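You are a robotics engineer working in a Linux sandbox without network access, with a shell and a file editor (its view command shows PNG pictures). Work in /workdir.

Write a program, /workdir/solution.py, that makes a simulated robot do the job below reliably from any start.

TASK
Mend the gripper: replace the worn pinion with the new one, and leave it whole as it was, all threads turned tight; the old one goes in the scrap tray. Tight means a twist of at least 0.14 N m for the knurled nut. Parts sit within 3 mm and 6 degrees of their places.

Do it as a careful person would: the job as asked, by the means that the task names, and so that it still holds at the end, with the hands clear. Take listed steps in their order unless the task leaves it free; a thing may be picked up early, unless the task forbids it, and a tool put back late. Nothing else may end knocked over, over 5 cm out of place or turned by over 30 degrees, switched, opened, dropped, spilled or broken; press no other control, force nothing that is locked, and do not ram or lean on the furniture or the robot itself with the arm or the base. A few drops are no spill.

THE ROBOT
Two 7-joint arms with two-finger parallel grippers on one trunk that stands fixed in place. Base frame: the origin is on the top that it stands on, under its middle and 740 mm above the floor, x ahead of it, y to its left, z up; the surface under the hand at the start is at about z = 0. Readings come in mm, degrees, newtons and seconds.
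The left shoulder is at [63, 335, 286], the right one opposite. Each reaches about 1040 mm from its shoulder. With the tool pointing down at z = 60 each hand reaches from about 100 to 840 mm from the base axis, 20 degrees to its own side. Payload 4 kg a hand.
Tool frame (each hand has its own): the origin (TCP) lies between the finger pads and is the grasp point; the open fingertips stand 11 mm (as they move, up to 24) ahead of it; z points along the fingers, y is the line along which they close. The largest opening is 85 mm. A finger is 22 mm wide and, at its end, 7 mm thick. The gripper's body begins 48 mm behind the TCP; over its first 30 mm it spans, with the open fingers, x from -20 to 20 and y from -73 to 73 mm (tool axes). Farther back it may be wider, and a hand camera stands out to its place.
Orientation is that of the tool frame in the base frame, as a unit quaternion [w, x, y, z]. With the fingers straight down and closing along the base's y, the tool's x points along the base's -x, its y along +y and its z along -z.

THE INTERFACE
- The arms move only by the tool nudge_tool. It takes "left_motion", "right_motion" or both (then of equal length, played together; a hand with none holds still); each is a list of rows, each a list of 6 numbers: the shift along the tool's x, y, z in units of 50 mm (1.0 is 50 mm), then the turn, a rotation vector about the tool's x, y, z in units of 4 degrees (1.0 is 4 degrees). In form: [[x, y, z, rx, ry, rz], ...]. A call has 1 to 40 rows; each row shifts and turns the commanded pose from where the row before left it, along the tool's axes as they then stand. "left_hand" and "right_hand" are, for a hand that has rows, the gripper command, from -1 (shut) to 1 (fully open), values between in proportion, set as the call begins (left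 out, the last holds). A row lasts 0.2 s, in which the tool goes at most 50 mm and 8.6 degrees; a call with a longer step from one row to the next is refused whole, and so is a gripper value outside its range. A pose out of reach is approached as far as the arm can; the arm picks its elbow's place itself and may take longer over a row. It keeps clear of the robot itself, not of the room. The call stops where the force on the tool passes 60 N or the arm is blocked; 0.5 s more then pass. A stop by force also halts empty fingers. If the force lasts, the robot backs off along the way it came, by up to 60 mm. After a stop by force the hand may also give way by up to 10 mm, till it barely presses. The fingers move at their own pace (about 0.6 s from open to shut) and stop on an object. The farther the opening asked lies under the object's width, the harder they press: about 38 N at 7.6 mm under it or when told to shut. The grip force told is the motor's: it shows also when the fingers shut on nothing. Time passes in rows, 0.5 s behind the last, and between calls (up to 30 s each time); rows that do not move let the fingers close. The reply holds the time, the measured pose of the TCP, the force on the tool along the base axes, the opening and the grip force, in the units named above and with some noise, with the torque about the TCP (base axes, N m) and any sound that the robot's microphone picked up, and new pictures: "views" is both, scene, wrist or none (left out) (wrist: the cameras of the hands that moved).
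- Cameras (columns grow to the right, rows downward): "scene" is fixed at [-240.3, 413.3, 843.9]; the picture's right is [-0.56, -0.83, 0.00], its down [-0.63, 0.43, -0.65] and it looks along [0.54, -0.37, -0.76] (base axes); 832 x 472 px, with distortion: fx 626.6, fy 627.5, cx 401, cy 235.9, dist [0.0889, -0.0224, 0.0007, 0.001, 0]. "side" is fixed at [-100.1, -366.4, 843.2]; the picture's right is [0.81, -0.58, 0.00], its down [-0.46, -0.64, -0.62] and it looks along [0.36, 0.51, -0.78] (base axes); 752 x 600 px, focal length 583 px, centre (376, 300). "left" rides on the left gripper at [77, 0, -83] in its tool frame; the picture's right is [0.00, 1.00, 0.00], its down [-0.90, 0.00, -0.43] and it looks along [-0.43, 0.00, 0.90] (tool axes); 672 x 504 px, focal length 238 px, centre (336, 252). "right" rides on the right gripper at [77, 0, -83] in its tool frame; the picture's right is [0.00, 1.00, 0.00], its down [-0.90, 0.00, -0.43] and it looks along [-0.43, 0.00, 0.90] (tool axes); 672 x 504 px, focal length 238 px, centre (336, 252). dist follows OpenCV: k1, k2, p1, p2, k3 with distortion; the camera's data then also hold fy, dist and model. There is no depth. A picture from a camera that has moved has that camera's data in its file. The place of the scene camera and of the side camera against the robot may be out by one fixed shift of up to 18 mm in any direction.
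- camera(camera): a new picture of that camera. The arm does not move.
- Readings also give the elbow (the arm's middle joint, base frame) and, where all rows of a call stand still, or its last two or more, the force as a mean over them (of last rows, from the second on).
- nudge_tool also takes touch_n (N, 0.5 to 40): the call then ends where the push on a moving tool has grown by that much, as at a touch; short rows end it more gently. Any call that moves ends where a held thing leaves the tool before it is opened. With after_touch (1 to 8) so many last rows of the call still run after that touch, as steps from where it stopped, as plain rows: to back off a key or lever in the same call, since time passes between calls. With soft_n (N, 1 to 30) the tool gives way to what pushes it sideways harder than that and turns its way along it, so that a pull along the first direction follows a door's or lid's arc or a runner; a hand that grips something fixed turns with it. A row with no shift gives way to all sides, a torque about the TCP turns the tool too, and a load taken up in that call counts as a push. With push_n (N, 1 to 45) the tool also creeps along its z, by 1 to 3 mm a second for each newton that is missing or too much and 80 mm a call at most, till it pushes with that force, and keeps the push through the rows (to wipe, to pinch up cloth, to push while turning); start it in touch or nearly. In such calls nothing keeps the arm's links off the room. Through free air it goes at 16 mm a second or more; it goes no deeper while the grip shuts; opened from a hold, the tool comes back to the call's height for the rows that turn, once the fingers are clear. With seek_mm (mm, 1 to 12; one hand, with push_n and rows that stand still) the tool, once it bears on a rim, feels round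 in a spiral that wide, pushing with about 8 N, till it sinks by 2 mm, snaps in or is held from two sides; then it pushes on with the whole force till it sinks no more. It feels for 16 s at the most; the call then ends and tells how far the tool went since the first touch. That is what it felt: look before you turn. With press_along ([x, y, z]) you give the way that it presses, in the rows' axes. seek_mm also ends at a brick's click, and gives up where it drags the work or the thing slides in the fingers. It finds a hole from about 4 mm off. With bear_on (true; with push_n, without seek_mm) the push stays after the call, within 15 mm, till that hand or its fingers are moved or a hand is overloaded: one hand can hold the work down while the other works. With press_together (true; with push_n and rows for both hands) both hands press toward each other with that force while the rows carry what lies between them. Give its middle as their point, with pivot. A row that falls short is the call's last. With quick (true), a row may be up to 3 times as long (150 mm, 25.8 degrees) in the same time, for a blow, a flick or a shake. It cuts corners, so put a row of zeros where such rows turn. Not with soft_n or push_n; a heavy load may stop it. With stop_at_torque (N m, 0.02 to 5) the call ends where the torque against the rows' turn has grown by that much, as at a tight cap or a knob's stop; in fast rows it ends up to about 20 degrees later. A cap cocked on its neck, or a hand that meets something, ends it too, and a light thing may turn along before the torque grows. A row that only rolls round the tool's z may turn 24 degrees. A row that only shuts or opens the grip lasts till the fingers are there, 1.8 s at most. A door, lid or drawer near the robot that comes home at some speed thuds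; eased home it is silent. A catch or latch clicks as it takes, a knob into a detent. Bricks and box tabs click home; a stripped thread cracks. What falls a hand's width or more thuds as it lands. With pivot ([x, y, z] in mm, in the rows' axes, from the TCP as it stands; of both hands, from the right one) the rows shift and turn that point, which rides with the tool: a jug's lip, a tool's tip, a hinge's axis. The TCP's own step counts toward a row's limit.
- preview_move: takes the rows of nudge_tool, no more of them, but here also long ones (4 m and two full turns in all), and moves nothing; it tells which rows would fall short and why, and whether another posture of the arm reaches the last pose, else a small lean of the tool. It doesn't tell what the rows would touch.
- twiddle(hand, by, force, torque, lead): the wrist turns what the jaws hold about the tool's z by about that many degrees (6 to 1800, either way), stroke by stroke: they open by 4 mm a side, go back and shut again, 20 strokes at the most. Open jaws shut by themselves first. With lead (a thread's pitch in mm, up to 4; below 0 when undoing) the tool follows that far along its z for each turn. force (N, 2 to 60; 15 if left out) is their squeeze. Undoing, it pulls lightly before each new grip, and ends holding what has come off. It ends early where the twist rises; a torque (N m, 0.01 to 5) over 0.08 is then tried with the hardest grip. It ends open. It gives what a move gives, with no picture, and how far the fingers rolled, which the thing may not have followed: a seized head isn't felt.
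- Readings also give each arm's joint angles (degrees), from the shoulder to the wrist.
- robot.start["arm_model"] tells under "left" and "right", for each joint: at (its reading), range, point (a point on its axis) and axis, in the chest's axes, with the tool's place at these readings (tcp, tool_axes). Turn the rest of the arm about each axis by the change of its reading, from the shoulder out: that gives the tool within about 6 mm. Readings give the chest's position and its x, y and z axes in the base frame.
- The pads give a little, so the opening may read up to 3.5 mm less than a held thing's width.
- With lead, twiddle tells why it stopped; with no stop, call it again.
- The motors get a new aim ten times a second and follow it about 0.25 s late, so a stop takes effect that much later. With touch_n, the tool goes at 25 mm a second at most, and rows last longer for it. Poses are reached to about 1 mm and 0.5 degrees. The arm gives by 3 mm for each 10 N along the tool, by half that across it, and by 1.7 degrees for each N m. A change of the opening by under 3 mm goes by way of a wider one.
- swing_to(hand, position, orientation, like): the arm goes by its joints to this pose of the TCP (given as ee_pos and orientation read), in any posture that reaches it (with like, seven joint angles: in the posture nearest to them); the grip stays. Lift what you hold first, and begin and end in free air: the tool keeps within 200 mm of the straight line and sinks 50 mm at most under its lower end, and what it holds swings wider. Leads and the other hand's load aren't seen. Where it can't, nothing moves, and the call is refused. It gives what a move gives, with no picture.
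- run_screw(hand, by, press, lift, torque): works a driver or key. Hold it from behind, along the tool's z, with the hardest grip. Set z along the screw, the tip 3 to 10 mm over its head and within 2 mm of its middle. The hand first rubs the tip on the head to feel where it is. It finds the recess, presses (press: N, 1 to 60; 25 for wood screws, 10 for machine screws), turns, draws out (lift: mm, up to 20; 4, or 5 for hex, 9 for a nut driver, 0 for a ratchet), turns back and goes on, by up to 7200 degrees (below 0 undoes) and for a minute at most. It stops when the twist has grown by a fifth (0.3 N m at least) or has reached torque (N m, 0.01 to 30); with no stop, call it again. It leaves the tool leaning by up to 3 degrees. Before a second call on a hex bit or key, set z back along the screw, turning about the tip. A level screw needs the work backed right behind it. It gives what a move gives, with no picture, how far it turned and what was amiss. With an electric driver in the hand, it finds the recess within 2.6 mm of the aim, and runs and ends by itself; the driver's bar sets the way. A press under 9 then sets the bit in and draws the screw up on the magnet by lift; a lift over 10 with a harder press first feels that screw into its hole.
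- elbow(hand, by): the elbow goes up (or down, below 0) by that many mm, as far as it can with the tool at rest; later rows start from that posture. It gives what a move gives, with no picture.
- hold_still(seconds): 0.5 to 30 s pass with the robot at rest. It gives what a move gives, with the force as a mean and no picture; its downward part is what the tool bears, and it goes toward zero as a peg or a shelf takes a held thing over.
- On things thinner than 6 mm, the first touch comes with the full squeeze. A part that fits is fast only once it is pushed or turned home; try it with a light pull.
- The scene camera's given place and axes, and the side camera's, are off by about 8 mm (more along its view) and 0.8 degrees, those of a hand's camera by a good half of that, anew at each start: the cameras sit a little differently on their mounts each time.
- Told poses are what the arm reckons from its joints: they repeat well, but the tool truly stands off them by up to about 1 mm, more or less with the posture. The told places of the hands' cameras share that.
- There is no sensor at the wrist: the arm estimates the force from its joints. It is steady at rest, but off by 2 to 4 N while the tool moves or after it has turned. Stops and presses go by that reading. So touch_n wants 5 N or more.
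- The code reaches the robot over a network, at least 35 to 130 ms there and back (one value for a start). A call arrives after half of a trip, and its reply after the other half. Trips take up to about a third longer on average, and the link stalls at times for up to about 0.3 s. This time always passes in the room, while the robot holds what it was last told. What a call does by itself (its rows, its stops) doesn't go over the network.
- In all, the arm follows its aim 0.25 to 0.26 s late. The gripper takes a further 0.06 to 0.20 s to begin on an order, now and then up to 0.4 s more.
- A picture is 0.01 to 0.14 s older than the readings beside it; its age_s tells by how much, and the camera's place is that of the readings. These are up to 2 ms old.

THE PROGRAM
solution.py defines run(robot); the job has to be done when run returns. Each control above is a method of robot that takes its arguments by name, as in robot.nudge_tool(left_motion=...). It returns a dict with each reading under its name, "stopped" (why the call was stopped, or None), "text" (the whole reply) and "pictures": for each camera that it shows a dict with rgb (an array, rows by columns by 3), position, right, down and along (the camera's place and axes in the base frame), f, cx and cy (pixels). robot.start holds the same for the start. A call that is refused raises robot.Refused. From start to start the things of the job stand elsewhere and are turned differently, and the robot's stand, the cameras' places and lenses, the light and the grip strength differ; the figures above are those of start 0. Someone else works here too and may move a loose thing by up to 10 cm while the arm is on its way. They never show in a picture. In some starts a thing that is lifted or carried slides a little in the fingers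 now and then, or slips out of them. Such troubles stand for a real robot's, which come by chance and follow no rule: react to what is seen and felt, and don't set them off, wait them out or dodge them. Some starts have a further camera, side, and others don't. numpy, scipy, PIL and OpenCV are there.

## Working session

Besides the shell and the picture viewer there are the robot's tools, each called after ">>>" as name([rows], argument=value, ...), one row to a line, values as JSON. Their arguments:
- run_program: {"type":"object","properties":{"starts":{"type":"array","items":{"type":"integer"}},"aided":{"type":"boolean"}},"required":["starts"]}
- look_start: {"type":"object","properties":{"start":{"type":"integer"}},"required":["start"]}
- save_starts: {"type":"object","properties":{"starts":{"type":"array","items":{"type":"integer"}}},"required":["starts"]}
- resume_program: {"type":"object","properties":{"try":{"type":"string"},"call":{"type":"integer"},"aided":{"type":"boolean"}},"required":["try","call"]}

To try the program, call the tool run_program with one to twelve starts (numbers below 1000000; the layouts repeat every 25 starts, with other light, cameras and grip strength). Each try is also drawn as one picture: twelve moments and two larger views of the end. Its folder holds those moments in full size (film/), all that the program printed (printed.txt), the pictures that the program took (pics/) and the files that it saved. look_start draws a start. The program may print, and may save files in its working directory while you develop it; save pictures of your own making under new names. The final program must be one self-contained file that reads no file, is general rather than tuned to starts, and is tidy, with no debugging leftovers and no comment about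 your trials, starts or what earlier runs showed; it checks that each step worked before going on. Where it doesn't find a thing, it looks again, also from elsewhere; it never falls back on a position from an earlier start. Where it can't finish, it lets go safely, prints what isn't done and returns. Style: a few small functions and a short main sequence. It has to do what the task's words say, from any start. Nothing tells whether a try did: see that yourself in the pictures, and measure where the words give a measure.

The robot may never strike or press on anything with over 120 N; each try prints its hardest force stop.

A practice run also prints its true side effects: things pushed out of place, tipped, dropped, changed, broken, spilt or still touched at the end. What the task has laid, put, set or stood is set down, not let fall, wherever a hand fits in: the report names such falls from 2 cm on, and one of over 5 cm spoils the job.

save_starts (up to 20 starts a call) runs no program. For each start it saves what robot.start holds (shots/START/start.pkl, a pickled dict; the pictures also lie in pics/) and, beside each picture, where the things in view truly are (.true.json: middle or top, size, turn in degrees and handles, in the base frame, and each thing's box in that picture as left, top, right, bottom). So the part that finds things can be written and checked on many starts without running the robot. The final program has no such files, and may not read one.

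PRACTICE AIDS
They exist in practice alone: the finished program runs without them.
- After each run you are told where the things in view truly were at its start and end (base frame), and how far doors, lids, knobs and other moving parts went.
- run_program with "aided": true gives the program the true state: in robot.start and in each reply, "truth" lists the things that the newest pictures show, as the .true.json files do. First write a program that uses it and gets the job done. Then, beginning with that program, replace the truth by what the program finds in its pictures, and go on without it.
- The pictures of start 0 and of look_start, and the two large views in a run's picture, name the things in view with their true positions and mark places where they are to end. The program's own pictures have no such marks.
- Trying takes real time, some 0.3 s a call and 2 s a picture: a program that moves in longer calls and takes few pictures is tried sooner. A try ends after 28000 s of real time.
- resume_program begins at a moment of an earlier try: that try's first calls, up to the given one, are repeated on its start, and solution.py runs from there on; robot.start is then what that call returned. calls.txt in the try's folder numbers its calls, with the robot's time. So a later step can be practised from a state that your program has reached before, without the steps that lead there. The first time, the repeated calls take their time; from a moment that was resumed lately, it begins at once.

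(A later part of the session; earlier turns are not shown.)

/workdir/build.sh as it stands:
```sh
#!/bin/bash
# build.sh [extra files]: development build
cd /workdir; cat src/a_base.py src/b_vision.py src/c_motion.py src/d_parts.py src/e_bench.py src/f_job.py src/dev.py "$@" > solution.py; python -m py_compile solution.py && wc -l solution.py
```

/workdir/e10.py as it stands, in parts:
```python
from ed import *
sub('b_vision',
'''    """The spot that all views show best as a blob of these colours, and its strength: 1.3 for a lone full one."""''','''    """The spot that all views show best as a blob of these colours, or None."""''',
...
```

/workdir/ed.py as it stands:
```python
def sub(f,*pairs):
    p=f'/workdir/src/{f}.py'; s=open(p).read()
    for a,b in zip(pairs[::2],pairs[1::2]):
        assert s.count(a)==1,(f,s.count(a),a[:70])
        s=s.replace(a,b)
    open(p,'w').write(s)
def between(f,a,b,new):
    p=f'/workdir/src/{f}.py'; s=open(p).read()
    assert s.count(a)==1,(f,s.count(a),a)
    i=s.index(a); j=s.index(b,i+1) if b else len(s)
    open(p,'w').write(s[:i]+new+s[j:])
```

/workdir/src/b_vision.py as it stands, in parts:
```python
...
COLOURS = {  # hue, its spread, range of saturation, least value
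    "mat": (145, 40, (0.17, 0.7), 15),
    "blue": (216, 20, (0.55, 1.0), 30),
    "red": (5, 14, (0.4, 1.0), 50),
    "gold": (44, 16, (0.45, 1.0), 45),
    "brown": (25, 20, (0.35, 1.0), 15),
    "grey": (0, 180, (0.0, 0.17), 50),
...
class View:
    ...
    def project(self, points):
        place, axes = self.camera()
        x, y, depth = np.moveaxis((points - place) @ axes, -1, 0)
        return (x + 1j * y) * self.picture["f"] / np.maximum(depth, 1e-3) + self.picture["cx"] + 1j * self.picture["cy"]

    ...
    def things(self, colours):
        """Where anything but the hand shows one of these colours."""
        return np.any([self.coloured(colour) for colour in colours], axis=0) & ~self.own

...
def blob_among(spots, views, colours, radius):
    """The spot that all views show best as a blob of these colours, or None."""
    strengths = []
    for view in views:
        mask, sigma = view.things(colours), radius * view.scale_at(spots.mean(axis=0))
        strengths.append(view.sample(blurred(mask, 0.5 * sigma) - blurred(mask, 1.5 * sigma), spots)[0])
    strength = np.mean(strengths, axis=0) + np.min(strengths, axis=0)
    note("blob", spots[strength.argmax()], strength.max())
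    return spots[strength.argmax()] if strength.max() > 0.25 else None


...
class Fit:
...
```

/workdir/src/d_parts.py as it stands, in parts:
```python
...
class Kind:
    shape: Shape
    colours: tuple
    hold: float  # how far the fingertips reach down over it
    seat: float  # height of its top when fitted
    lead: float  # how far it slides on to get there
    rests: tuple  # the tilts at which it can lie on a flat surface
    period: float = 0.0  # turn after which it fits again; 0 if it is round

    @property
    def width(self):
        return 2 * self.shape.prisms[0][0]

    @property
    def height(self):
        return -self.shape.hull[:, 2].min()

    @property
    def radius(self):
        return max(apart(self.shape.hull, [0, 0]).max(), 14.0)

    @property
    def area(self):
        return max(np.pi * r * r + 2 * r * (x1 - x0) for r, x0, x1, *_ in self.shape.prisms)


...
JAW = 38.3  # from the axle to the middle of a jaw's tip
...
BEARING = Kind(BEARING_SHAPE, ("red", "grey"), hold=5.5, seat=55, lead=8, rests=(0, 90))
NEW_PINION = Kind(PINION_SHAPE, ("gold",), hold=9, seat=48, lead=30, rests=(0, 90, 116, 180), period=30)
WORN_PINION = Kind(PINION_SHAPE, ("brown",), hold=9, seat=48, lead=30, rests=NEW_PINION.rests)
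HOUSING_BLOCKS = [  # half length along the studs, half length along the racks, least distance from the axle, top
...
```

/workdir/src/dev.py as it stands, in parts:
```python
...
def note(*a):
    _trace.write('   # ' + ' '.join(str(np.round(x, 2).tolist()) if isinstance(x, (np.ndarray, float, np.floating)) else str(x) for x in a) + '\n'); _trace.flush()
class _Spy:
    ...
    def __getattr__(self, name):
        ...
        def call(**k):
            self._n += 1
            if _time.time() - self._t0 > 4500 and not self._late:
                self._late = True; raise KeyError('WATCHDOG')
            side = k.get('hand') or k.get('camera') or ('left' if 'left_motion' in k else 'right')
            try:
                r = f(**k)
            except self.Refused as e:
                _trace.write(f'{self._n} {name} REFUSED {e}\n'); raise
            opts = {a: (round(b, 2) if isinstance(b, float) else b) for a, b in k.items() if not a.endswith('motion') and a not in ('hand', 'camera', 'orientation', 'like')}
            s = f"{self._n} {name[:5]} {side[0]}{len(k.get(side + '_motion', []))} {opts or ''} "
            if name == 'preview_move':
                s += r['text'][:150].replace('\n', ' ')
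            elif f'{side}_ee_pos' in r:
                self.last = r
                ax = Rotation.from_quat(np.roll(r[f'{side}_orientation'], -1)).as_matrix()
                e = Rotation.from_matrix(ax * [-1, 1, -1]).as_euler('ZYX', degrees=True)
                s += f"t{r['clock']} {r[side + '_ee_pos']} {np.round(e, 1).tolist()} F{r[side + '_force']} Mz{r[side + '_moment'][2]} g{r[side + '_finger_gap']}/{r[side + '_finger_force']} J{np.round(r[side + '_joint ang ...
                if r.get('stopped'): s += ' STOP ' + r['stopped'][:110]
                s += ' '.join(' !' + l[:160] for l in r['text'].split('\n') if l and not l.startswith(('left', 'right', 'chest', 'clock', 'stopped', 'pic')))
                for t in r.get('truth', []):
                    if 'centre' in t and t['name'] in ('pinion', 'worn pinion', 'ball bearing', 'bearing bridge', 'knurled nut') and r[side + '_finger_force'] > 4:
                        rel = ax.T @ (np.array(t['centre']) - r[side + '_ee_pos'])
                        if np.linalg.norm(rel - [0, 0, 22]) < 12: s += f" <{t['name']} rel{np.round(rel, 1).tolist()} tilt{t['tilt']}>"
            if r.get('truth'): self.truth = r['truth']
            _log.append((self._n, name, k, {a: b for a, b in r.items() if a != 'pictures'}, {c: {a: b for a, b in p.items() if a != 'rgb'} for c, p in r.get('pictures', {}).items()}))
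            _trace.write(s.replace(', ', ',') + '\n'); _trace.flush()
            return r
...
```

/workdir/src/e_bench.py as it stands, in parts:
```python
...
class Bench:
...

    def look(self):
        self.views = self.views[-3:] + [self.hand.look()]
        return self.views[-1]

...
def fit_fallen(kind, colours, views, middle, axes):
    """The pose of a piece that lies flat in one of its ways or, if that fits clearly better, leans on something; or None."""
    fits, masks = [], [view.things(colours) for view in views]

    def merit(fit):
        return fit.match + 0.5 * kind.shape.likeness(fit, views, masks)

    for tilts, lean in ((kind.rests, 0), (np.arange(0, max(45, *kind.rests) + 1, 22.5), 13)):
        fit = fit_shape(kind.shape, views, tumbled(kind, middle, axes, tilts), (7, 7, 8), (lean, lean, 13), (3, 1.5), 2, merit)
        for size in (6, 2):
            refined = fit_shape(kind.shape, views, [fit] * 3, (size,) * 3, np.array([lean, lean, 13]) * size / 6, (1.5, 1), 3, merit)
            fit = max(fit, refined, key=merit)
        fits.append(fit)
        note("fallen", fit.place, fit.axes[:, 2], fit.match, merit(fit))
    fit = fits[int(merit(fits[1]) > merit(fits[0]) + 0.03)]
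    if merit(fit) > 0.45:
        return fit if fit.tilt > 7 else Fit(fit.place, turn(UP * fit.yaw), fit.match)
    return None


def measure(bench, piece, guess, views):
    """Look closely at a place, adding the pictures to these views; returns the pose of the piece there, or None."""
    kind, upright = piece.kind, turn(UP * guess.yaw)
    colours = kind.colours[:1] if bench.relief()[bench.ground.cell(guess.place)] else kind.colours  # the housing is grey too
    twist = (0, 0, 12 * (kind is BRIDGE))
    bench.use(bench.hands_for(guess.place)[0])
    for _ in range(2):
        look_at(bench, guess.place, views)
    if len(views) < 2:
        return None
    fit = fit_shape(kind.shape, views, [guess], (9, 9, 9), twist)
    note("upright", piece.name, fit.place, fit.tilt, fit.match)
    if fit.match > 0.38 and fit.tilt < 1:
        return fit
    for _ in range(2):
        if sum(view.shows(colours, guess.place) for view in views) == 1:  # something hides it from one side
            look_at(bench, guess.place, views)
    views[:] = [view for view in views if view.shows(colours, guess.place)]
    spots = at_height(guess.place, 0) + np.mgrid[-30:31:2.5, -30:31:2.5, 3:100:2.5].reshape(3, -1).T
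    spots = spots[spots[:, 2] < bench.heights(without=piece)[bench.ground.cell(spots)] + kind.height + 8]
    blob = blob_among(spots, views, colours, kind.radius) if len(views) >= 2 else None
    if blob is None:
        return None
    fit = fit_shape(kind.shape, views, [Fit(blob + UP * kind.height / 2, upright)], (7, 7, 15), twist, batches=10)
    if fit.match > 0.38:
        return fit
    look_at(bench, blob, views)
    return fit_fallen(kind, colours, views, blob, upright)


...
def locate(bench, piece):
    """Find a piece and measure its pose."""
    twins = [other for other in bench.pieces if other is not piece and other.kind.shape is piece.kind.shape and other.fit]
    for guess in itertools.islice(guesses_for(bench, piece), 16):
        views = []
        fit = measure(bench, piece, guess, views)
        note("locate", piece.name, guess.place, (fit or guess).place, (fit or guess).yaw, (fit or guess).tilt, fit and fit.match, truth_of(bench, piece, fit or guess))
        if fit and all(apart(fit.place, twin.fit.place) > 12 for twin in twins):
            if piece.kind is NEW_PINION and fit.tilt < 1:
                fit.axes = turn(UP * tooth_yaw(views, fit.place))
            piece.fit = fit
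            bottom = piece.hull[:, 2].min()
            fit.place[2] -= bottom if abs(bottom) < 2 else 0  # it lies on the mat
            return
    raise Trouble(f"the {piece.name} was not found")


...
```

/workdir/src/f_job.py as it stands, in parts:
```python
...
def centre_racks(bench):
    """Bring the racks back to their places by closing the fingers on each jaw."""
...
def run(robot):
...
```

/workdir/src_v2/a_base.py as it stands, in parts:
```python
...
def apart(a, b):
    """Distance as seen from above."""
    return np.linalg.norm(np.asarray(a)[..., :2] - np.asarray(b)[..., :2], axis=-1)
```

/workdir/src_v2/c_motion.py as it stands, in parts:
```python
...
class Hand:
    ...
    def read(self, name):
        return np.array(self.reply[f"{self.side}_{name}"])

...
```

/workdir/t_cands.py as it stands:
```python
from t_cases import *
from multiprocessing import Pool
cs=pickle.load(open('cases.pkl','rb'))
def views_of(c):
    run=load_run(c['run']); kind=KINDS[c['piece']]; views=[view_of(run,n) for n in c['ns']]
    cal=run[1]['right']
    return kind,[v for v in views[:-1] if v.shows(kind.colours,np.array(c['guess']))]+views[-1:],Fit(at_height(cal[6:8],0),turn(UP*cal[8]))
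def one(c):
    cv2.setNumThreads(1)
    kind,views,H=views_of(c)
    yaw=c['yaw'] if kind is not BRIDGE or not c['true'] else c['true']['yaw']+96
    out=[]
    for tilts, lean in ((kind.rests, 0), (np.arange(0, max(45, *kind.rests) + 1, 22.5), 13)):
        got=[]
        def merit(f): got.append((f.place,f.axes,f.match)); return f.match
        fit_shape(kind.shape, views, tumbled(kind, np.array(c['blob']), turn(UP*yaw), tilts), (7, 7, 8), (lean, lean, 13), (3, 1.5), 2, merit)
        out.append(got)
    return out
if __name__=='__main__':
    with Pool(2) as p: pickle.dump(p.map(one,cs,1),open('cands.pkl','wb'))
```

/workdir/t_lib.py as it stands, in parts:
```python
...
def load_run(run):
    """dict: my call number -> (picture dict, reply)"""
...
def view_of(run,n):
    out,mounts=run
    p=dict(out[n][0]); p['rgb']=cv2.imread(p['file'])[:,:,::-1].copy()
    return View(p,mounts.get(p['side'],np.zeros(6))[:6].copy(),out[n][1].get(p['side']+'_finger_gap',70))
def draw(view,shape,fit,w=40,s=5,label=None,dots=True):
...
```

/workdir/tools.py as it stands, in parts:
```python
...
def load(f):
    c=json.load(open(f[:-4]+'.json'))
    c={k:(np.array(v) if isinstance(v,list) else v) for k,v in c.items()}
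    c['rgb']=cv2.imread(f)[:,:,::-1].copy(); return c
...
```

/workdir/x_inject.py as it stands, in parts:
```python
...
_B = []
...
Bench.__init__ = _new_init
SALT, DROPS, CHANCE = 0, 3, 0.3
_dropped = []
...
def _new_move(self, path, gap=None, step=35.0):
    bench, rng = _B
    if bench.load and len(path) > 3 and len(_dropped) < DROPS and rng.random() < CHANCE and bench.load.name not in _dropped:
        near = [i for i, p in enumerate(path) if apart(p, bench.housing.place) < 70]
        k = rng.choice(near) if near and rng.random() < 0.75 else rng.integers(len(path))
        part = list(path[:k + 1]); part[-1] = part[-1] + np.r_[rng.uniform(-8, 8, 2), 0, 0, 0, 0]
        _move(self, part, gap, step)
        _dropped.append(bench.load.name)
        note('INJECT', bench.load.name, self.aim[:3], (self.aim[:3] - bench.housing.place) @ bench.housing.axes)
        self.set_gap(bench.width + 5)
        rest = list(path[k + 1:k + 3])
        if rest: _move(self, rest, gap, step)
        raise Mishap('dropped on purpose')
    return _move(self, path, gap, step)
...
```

View /workdir/v/m.png

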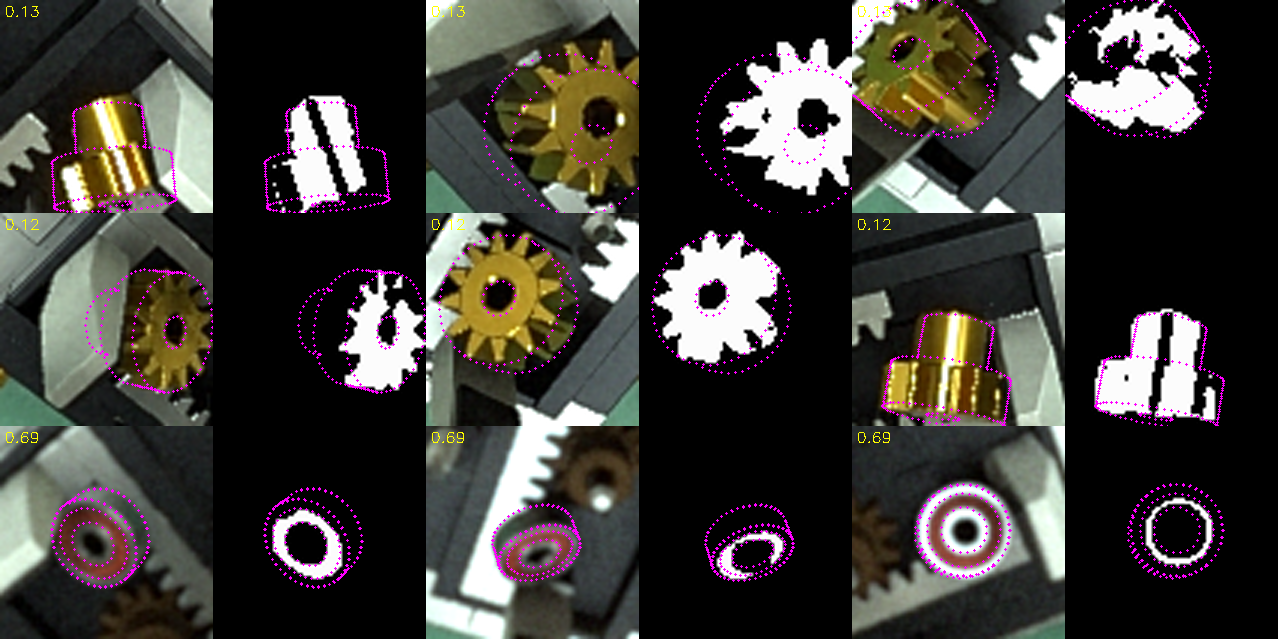

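```bash
cd /workdir; cat > e11.py <<'E'
from ed import *
sub('b_vision','strength.max() > 0.25 else','strength.max() > 0.15 else')
sub('e_bench','if merit(fit) > 0.45:','if merit(fit) > kind.proof:')
sub('d_parts','''    period: float = 0.0  #''','''    proof: float = 0.55  # how well pictures of a fallen one must fit
    period: float = 0.0  #''',
'rests=(0, 90, 116, 180), period=30)','rests=(0, 90, 116, 180), proof=0.33, period=30)',
'rests=NEW_PINION.rests)','rests=NEW_PINION.rests, proof=0.33)')
E
python e11.py; timeout 570 python t_fallen.py "i in (58,59,60,61,62,8,2,4,5,25,26,45,46,42,43)"
```

```text
2 pini 30s m0.22/0.15 m0.26/0.19 FALSE
4 pini 33s m0.11/-0.16 m0.18/-0.12 FALSE
5 pini 27s m0.22/0.20 m0.24/0.23 FALSE
8 bear 19s m0.25/0.31 m0.29/0.38 FALSE
25 pini 35s m0.21/-0.06 m0.27/0.02 FALSE
26 pini 29s m0.11/-0.23 m0.11/-0.11 FALSE
42 pini 32s m0.14/0.35 m0.19/0.35 T124 z41 -> t116 w-64 e6.0
43 pini 35s m0.12/0.35 m0.13/0.36 T124 z41 -> t90 w63 e5.3
45 pini 28s m0.39/0.37 m0.41/0.40 FALSE -> t169 w36 ACCEPTED
46 pini 30s m0.33/0.26 m0.32/0.25 FALSE
58 bear 19s m0.65/0.74 m0.71/0.81 T154 z38 -> t25 w-178 e1.4
59 bear 18s m0.59/0.67 m0.66/0.74 FALSE -> t26 w-173 ACCEPTED
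60 bear 30s m0.36/0.40 m0.41/0.45 FALSE
61 bear 24s m0.21/-0.10 m0.22/-0.10 FALSE
62 bear noblob 0.00 False
```

```bash
cd /workdir; cat > t_dbg.py <<'E'
from t_cands import *
rows=[]
for i in (45,46,5):
    c=cs[i]; print(c['run'],c['piece'],c['blob']); kind,views,H=views_of(c); colours=kind.colours[:1]
    f=Fit(np.array(c['blob']),np.eye(3)); ims=[]
    for v in views[-3:]:
        ims.append(draw(v,kind.shape,f,w=35,s=3,dots=False))
        v.rgb=np.dstack([v.things(colours)*180.]*3).astype(np.float32); ims.append(draw(v,kind.shape,f,w=35,s=3,dots=False))
    rows.append(np.hstack(ims+[ims[0]*0]*(6-len(ims))))
cv2.imwrite('v/m.png',np.vstack(rows))
E
python t_dbg.py
```

```text
020_start24 worn pinion [240.16, -126.3, 8.0]
020_start24 worn pinion [220.43, -118.82, 10.5]
019_start18 worn pinion [230.71, -117.04, 8.0]
```

View /workdir/v/m.png

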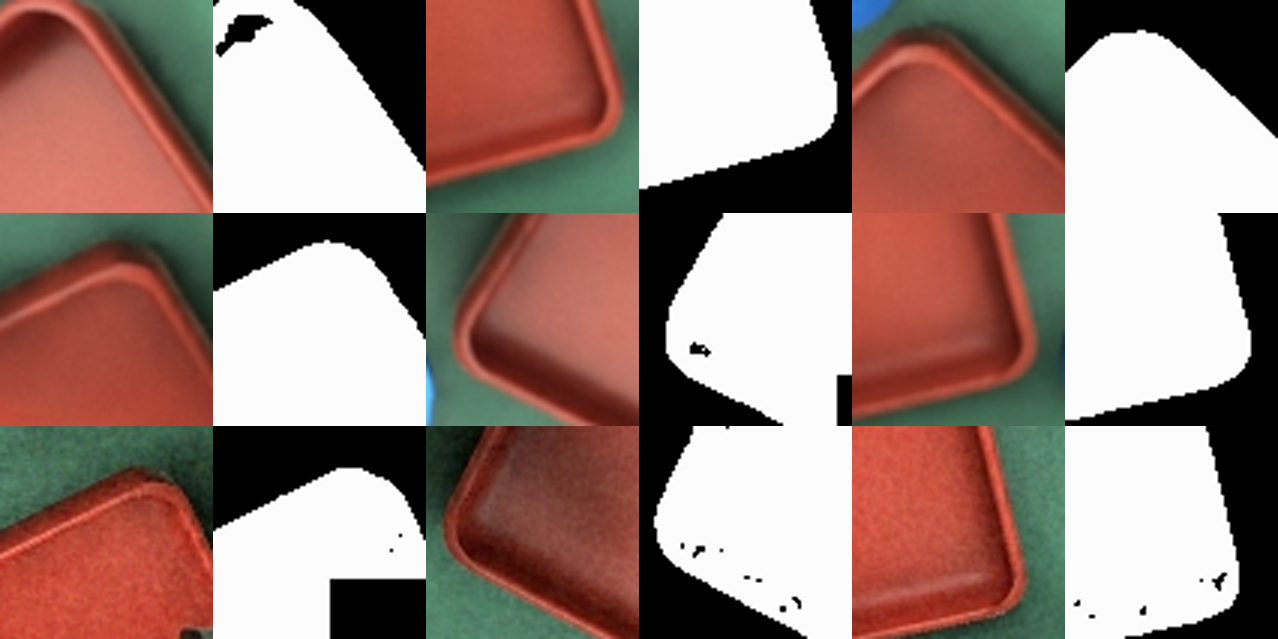

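```bash
cd /workdir; cat > t_dbg.py <<'E'
from t_cands import *
ims=[]; store=[]
for r in sorted(os.listdir('runs')):
    if r[:3] not in ('019','020','018'): continue
    try: run=load_run(r)
    except Exception: continue
    k=0
    for n,(p,rep) in run[0].items():
        ts=[t for t in rep.get('truth',[]) if t['name']=='worn pinion' and 'centre' in t and t['centre'][1]<-130 and t['centre'][2]<22 and abs(t['centre'][0]-200)<45]
        if ts and np.linalg.norm(p['position']-np.array(ts[0]['centre']))<220 and k<(3 if ts[0]['tilt']>10 else 1):
            v=view_of(run,n); px=v.project(np.array(ts[0]['centre']))
            if 40<px.real<630 and 40<px.imag<400: k+=1; store.append((r,n,ts[0]))
pickle.dump(store,open('intray.pkl','wb')); print(len(store))
E
python t_dbg.py; cat > t_dbg2.py <<'E'
from t_cands import *
COLOURS['brown']=eval(sys.argv[1])
store=pickle.load(open('intray.pkl','rb'))[:16]+[(cs[i]['run'],cs[i]['ns'][-1],cs[i]['true']) for i in (1,3,24,28,30,48,49,50)]; ims=[]
for r,n,t in store:
    v=view_of(load_run(r),n); f=Fit(np.array(t['centre']),np.eye(3))
    ims.append(draw(v,None,f,w=40,s=2,dots=False,label=f"{t['tilt']}"))
    v.rgb=np.dstack([v.things(['brown'])*180.]*3).astype(np.float32); ims.append(draw(v,None,f,w=40,s=2,dots=False))
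ims+=[ims[0]*0]*(-len(ims)%8)
cv2.imwrite('v/m.png',np.vstack([np.hstack(ims[i:i+8]) for i in range(0,len(ims),8)]))
E
python t_dbg2.py "(29,15,(0.35,1),15)"
```

```text
24
```

View /workdir/v/m.png

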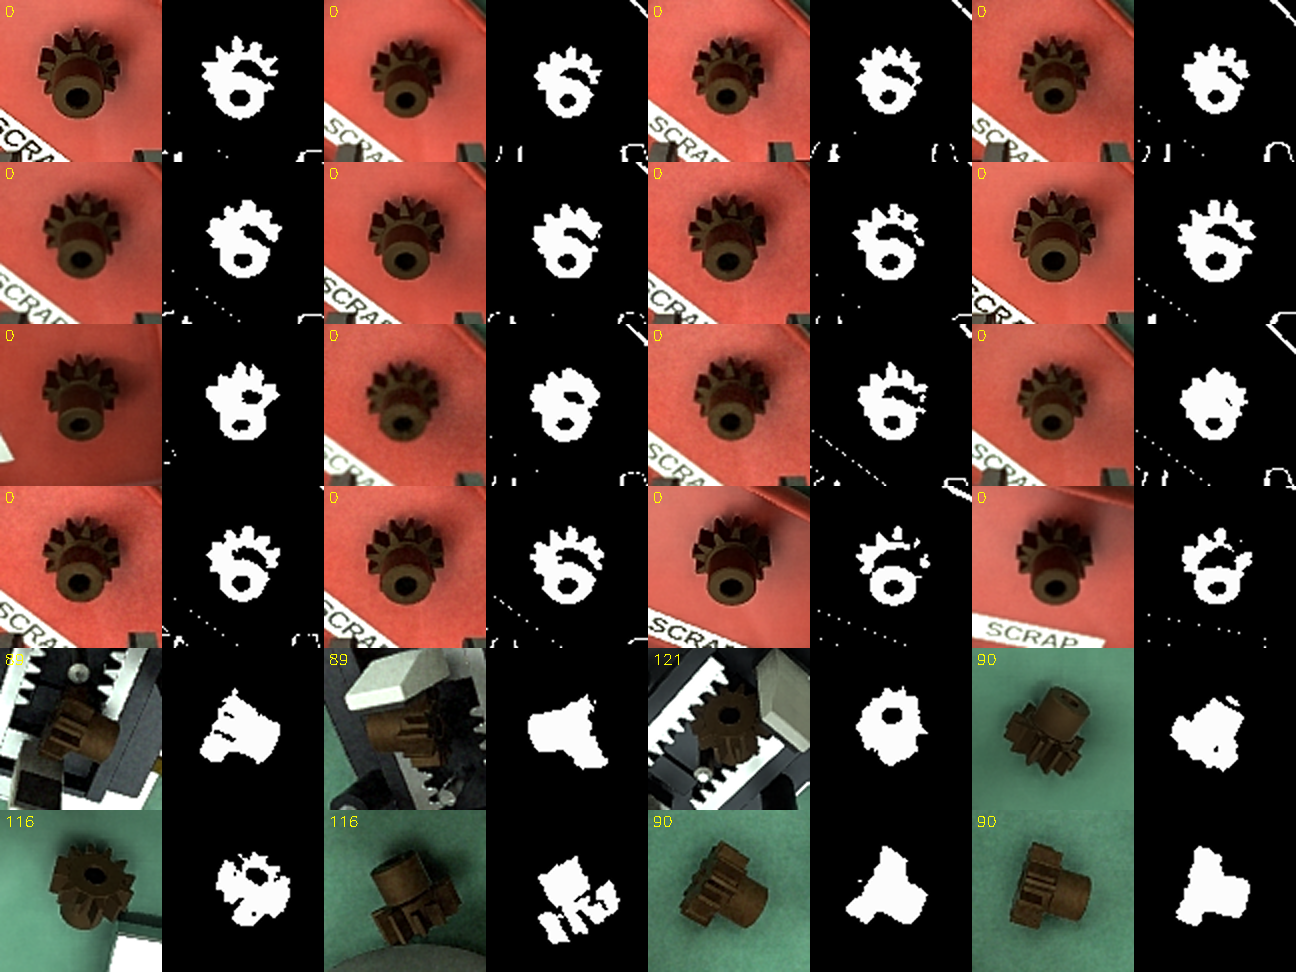

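```bash
cd /workdir; cat > e12.py <<'E'
from ed import *
sub('b_vision','"brown": (25, 20,','"brown": (30, 16,')
sub('e_bench','''    blob = blob_among(spots, views, colours''','''    for twin in bench.twins_of(piece):
        spots = spots[apart(spots, twin.middle) > 16]
    blob = blob_among(spots, views, colours''',
'''    twins = [other for other in bench.pieces if other is not piece and other.kind.shape is piece.kind.shape and other.fit]
''','',
'for twin in twins):','for twin in bench.twins_of(piece)):',
'''    def look(self):
''','''    def twins_of(self, piece):
        return [other for other in self.pieces if other is not piece and other.kind.shape is piece.kind.shape and other.fit]

    def look(self):
''')
E
python e12.py; python - <<'E'
s=open('/workdir/x_inject.py').read()
s=s.replace("SALT, DROPS, CHANCE = 0, 3, 0.3","SALT, DROPS, CHANCE = 1, 2, 0.22").replace("rng.random() < 0.75","rng.random() < 0.5")
s+='''
_scrap = scrap
def scrap(bench, piece):
    global JAW
    _scrap(bench, piece)
    if _B[1].random() < 0.4:
        keep = JAW; JAW += _B[1].choice([-5, 4]); note('SHIFT', JAW)
        centre_racks(bench); JAW = keep; bench.upset = True
'''
open('/workdir/x_inject.py','w').write(s)
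E
sed -i 's/> 4500 and/> 3600 and/' src/dev.py; ./build.sh x_inject.py
```

```text
1449 solution.py
```

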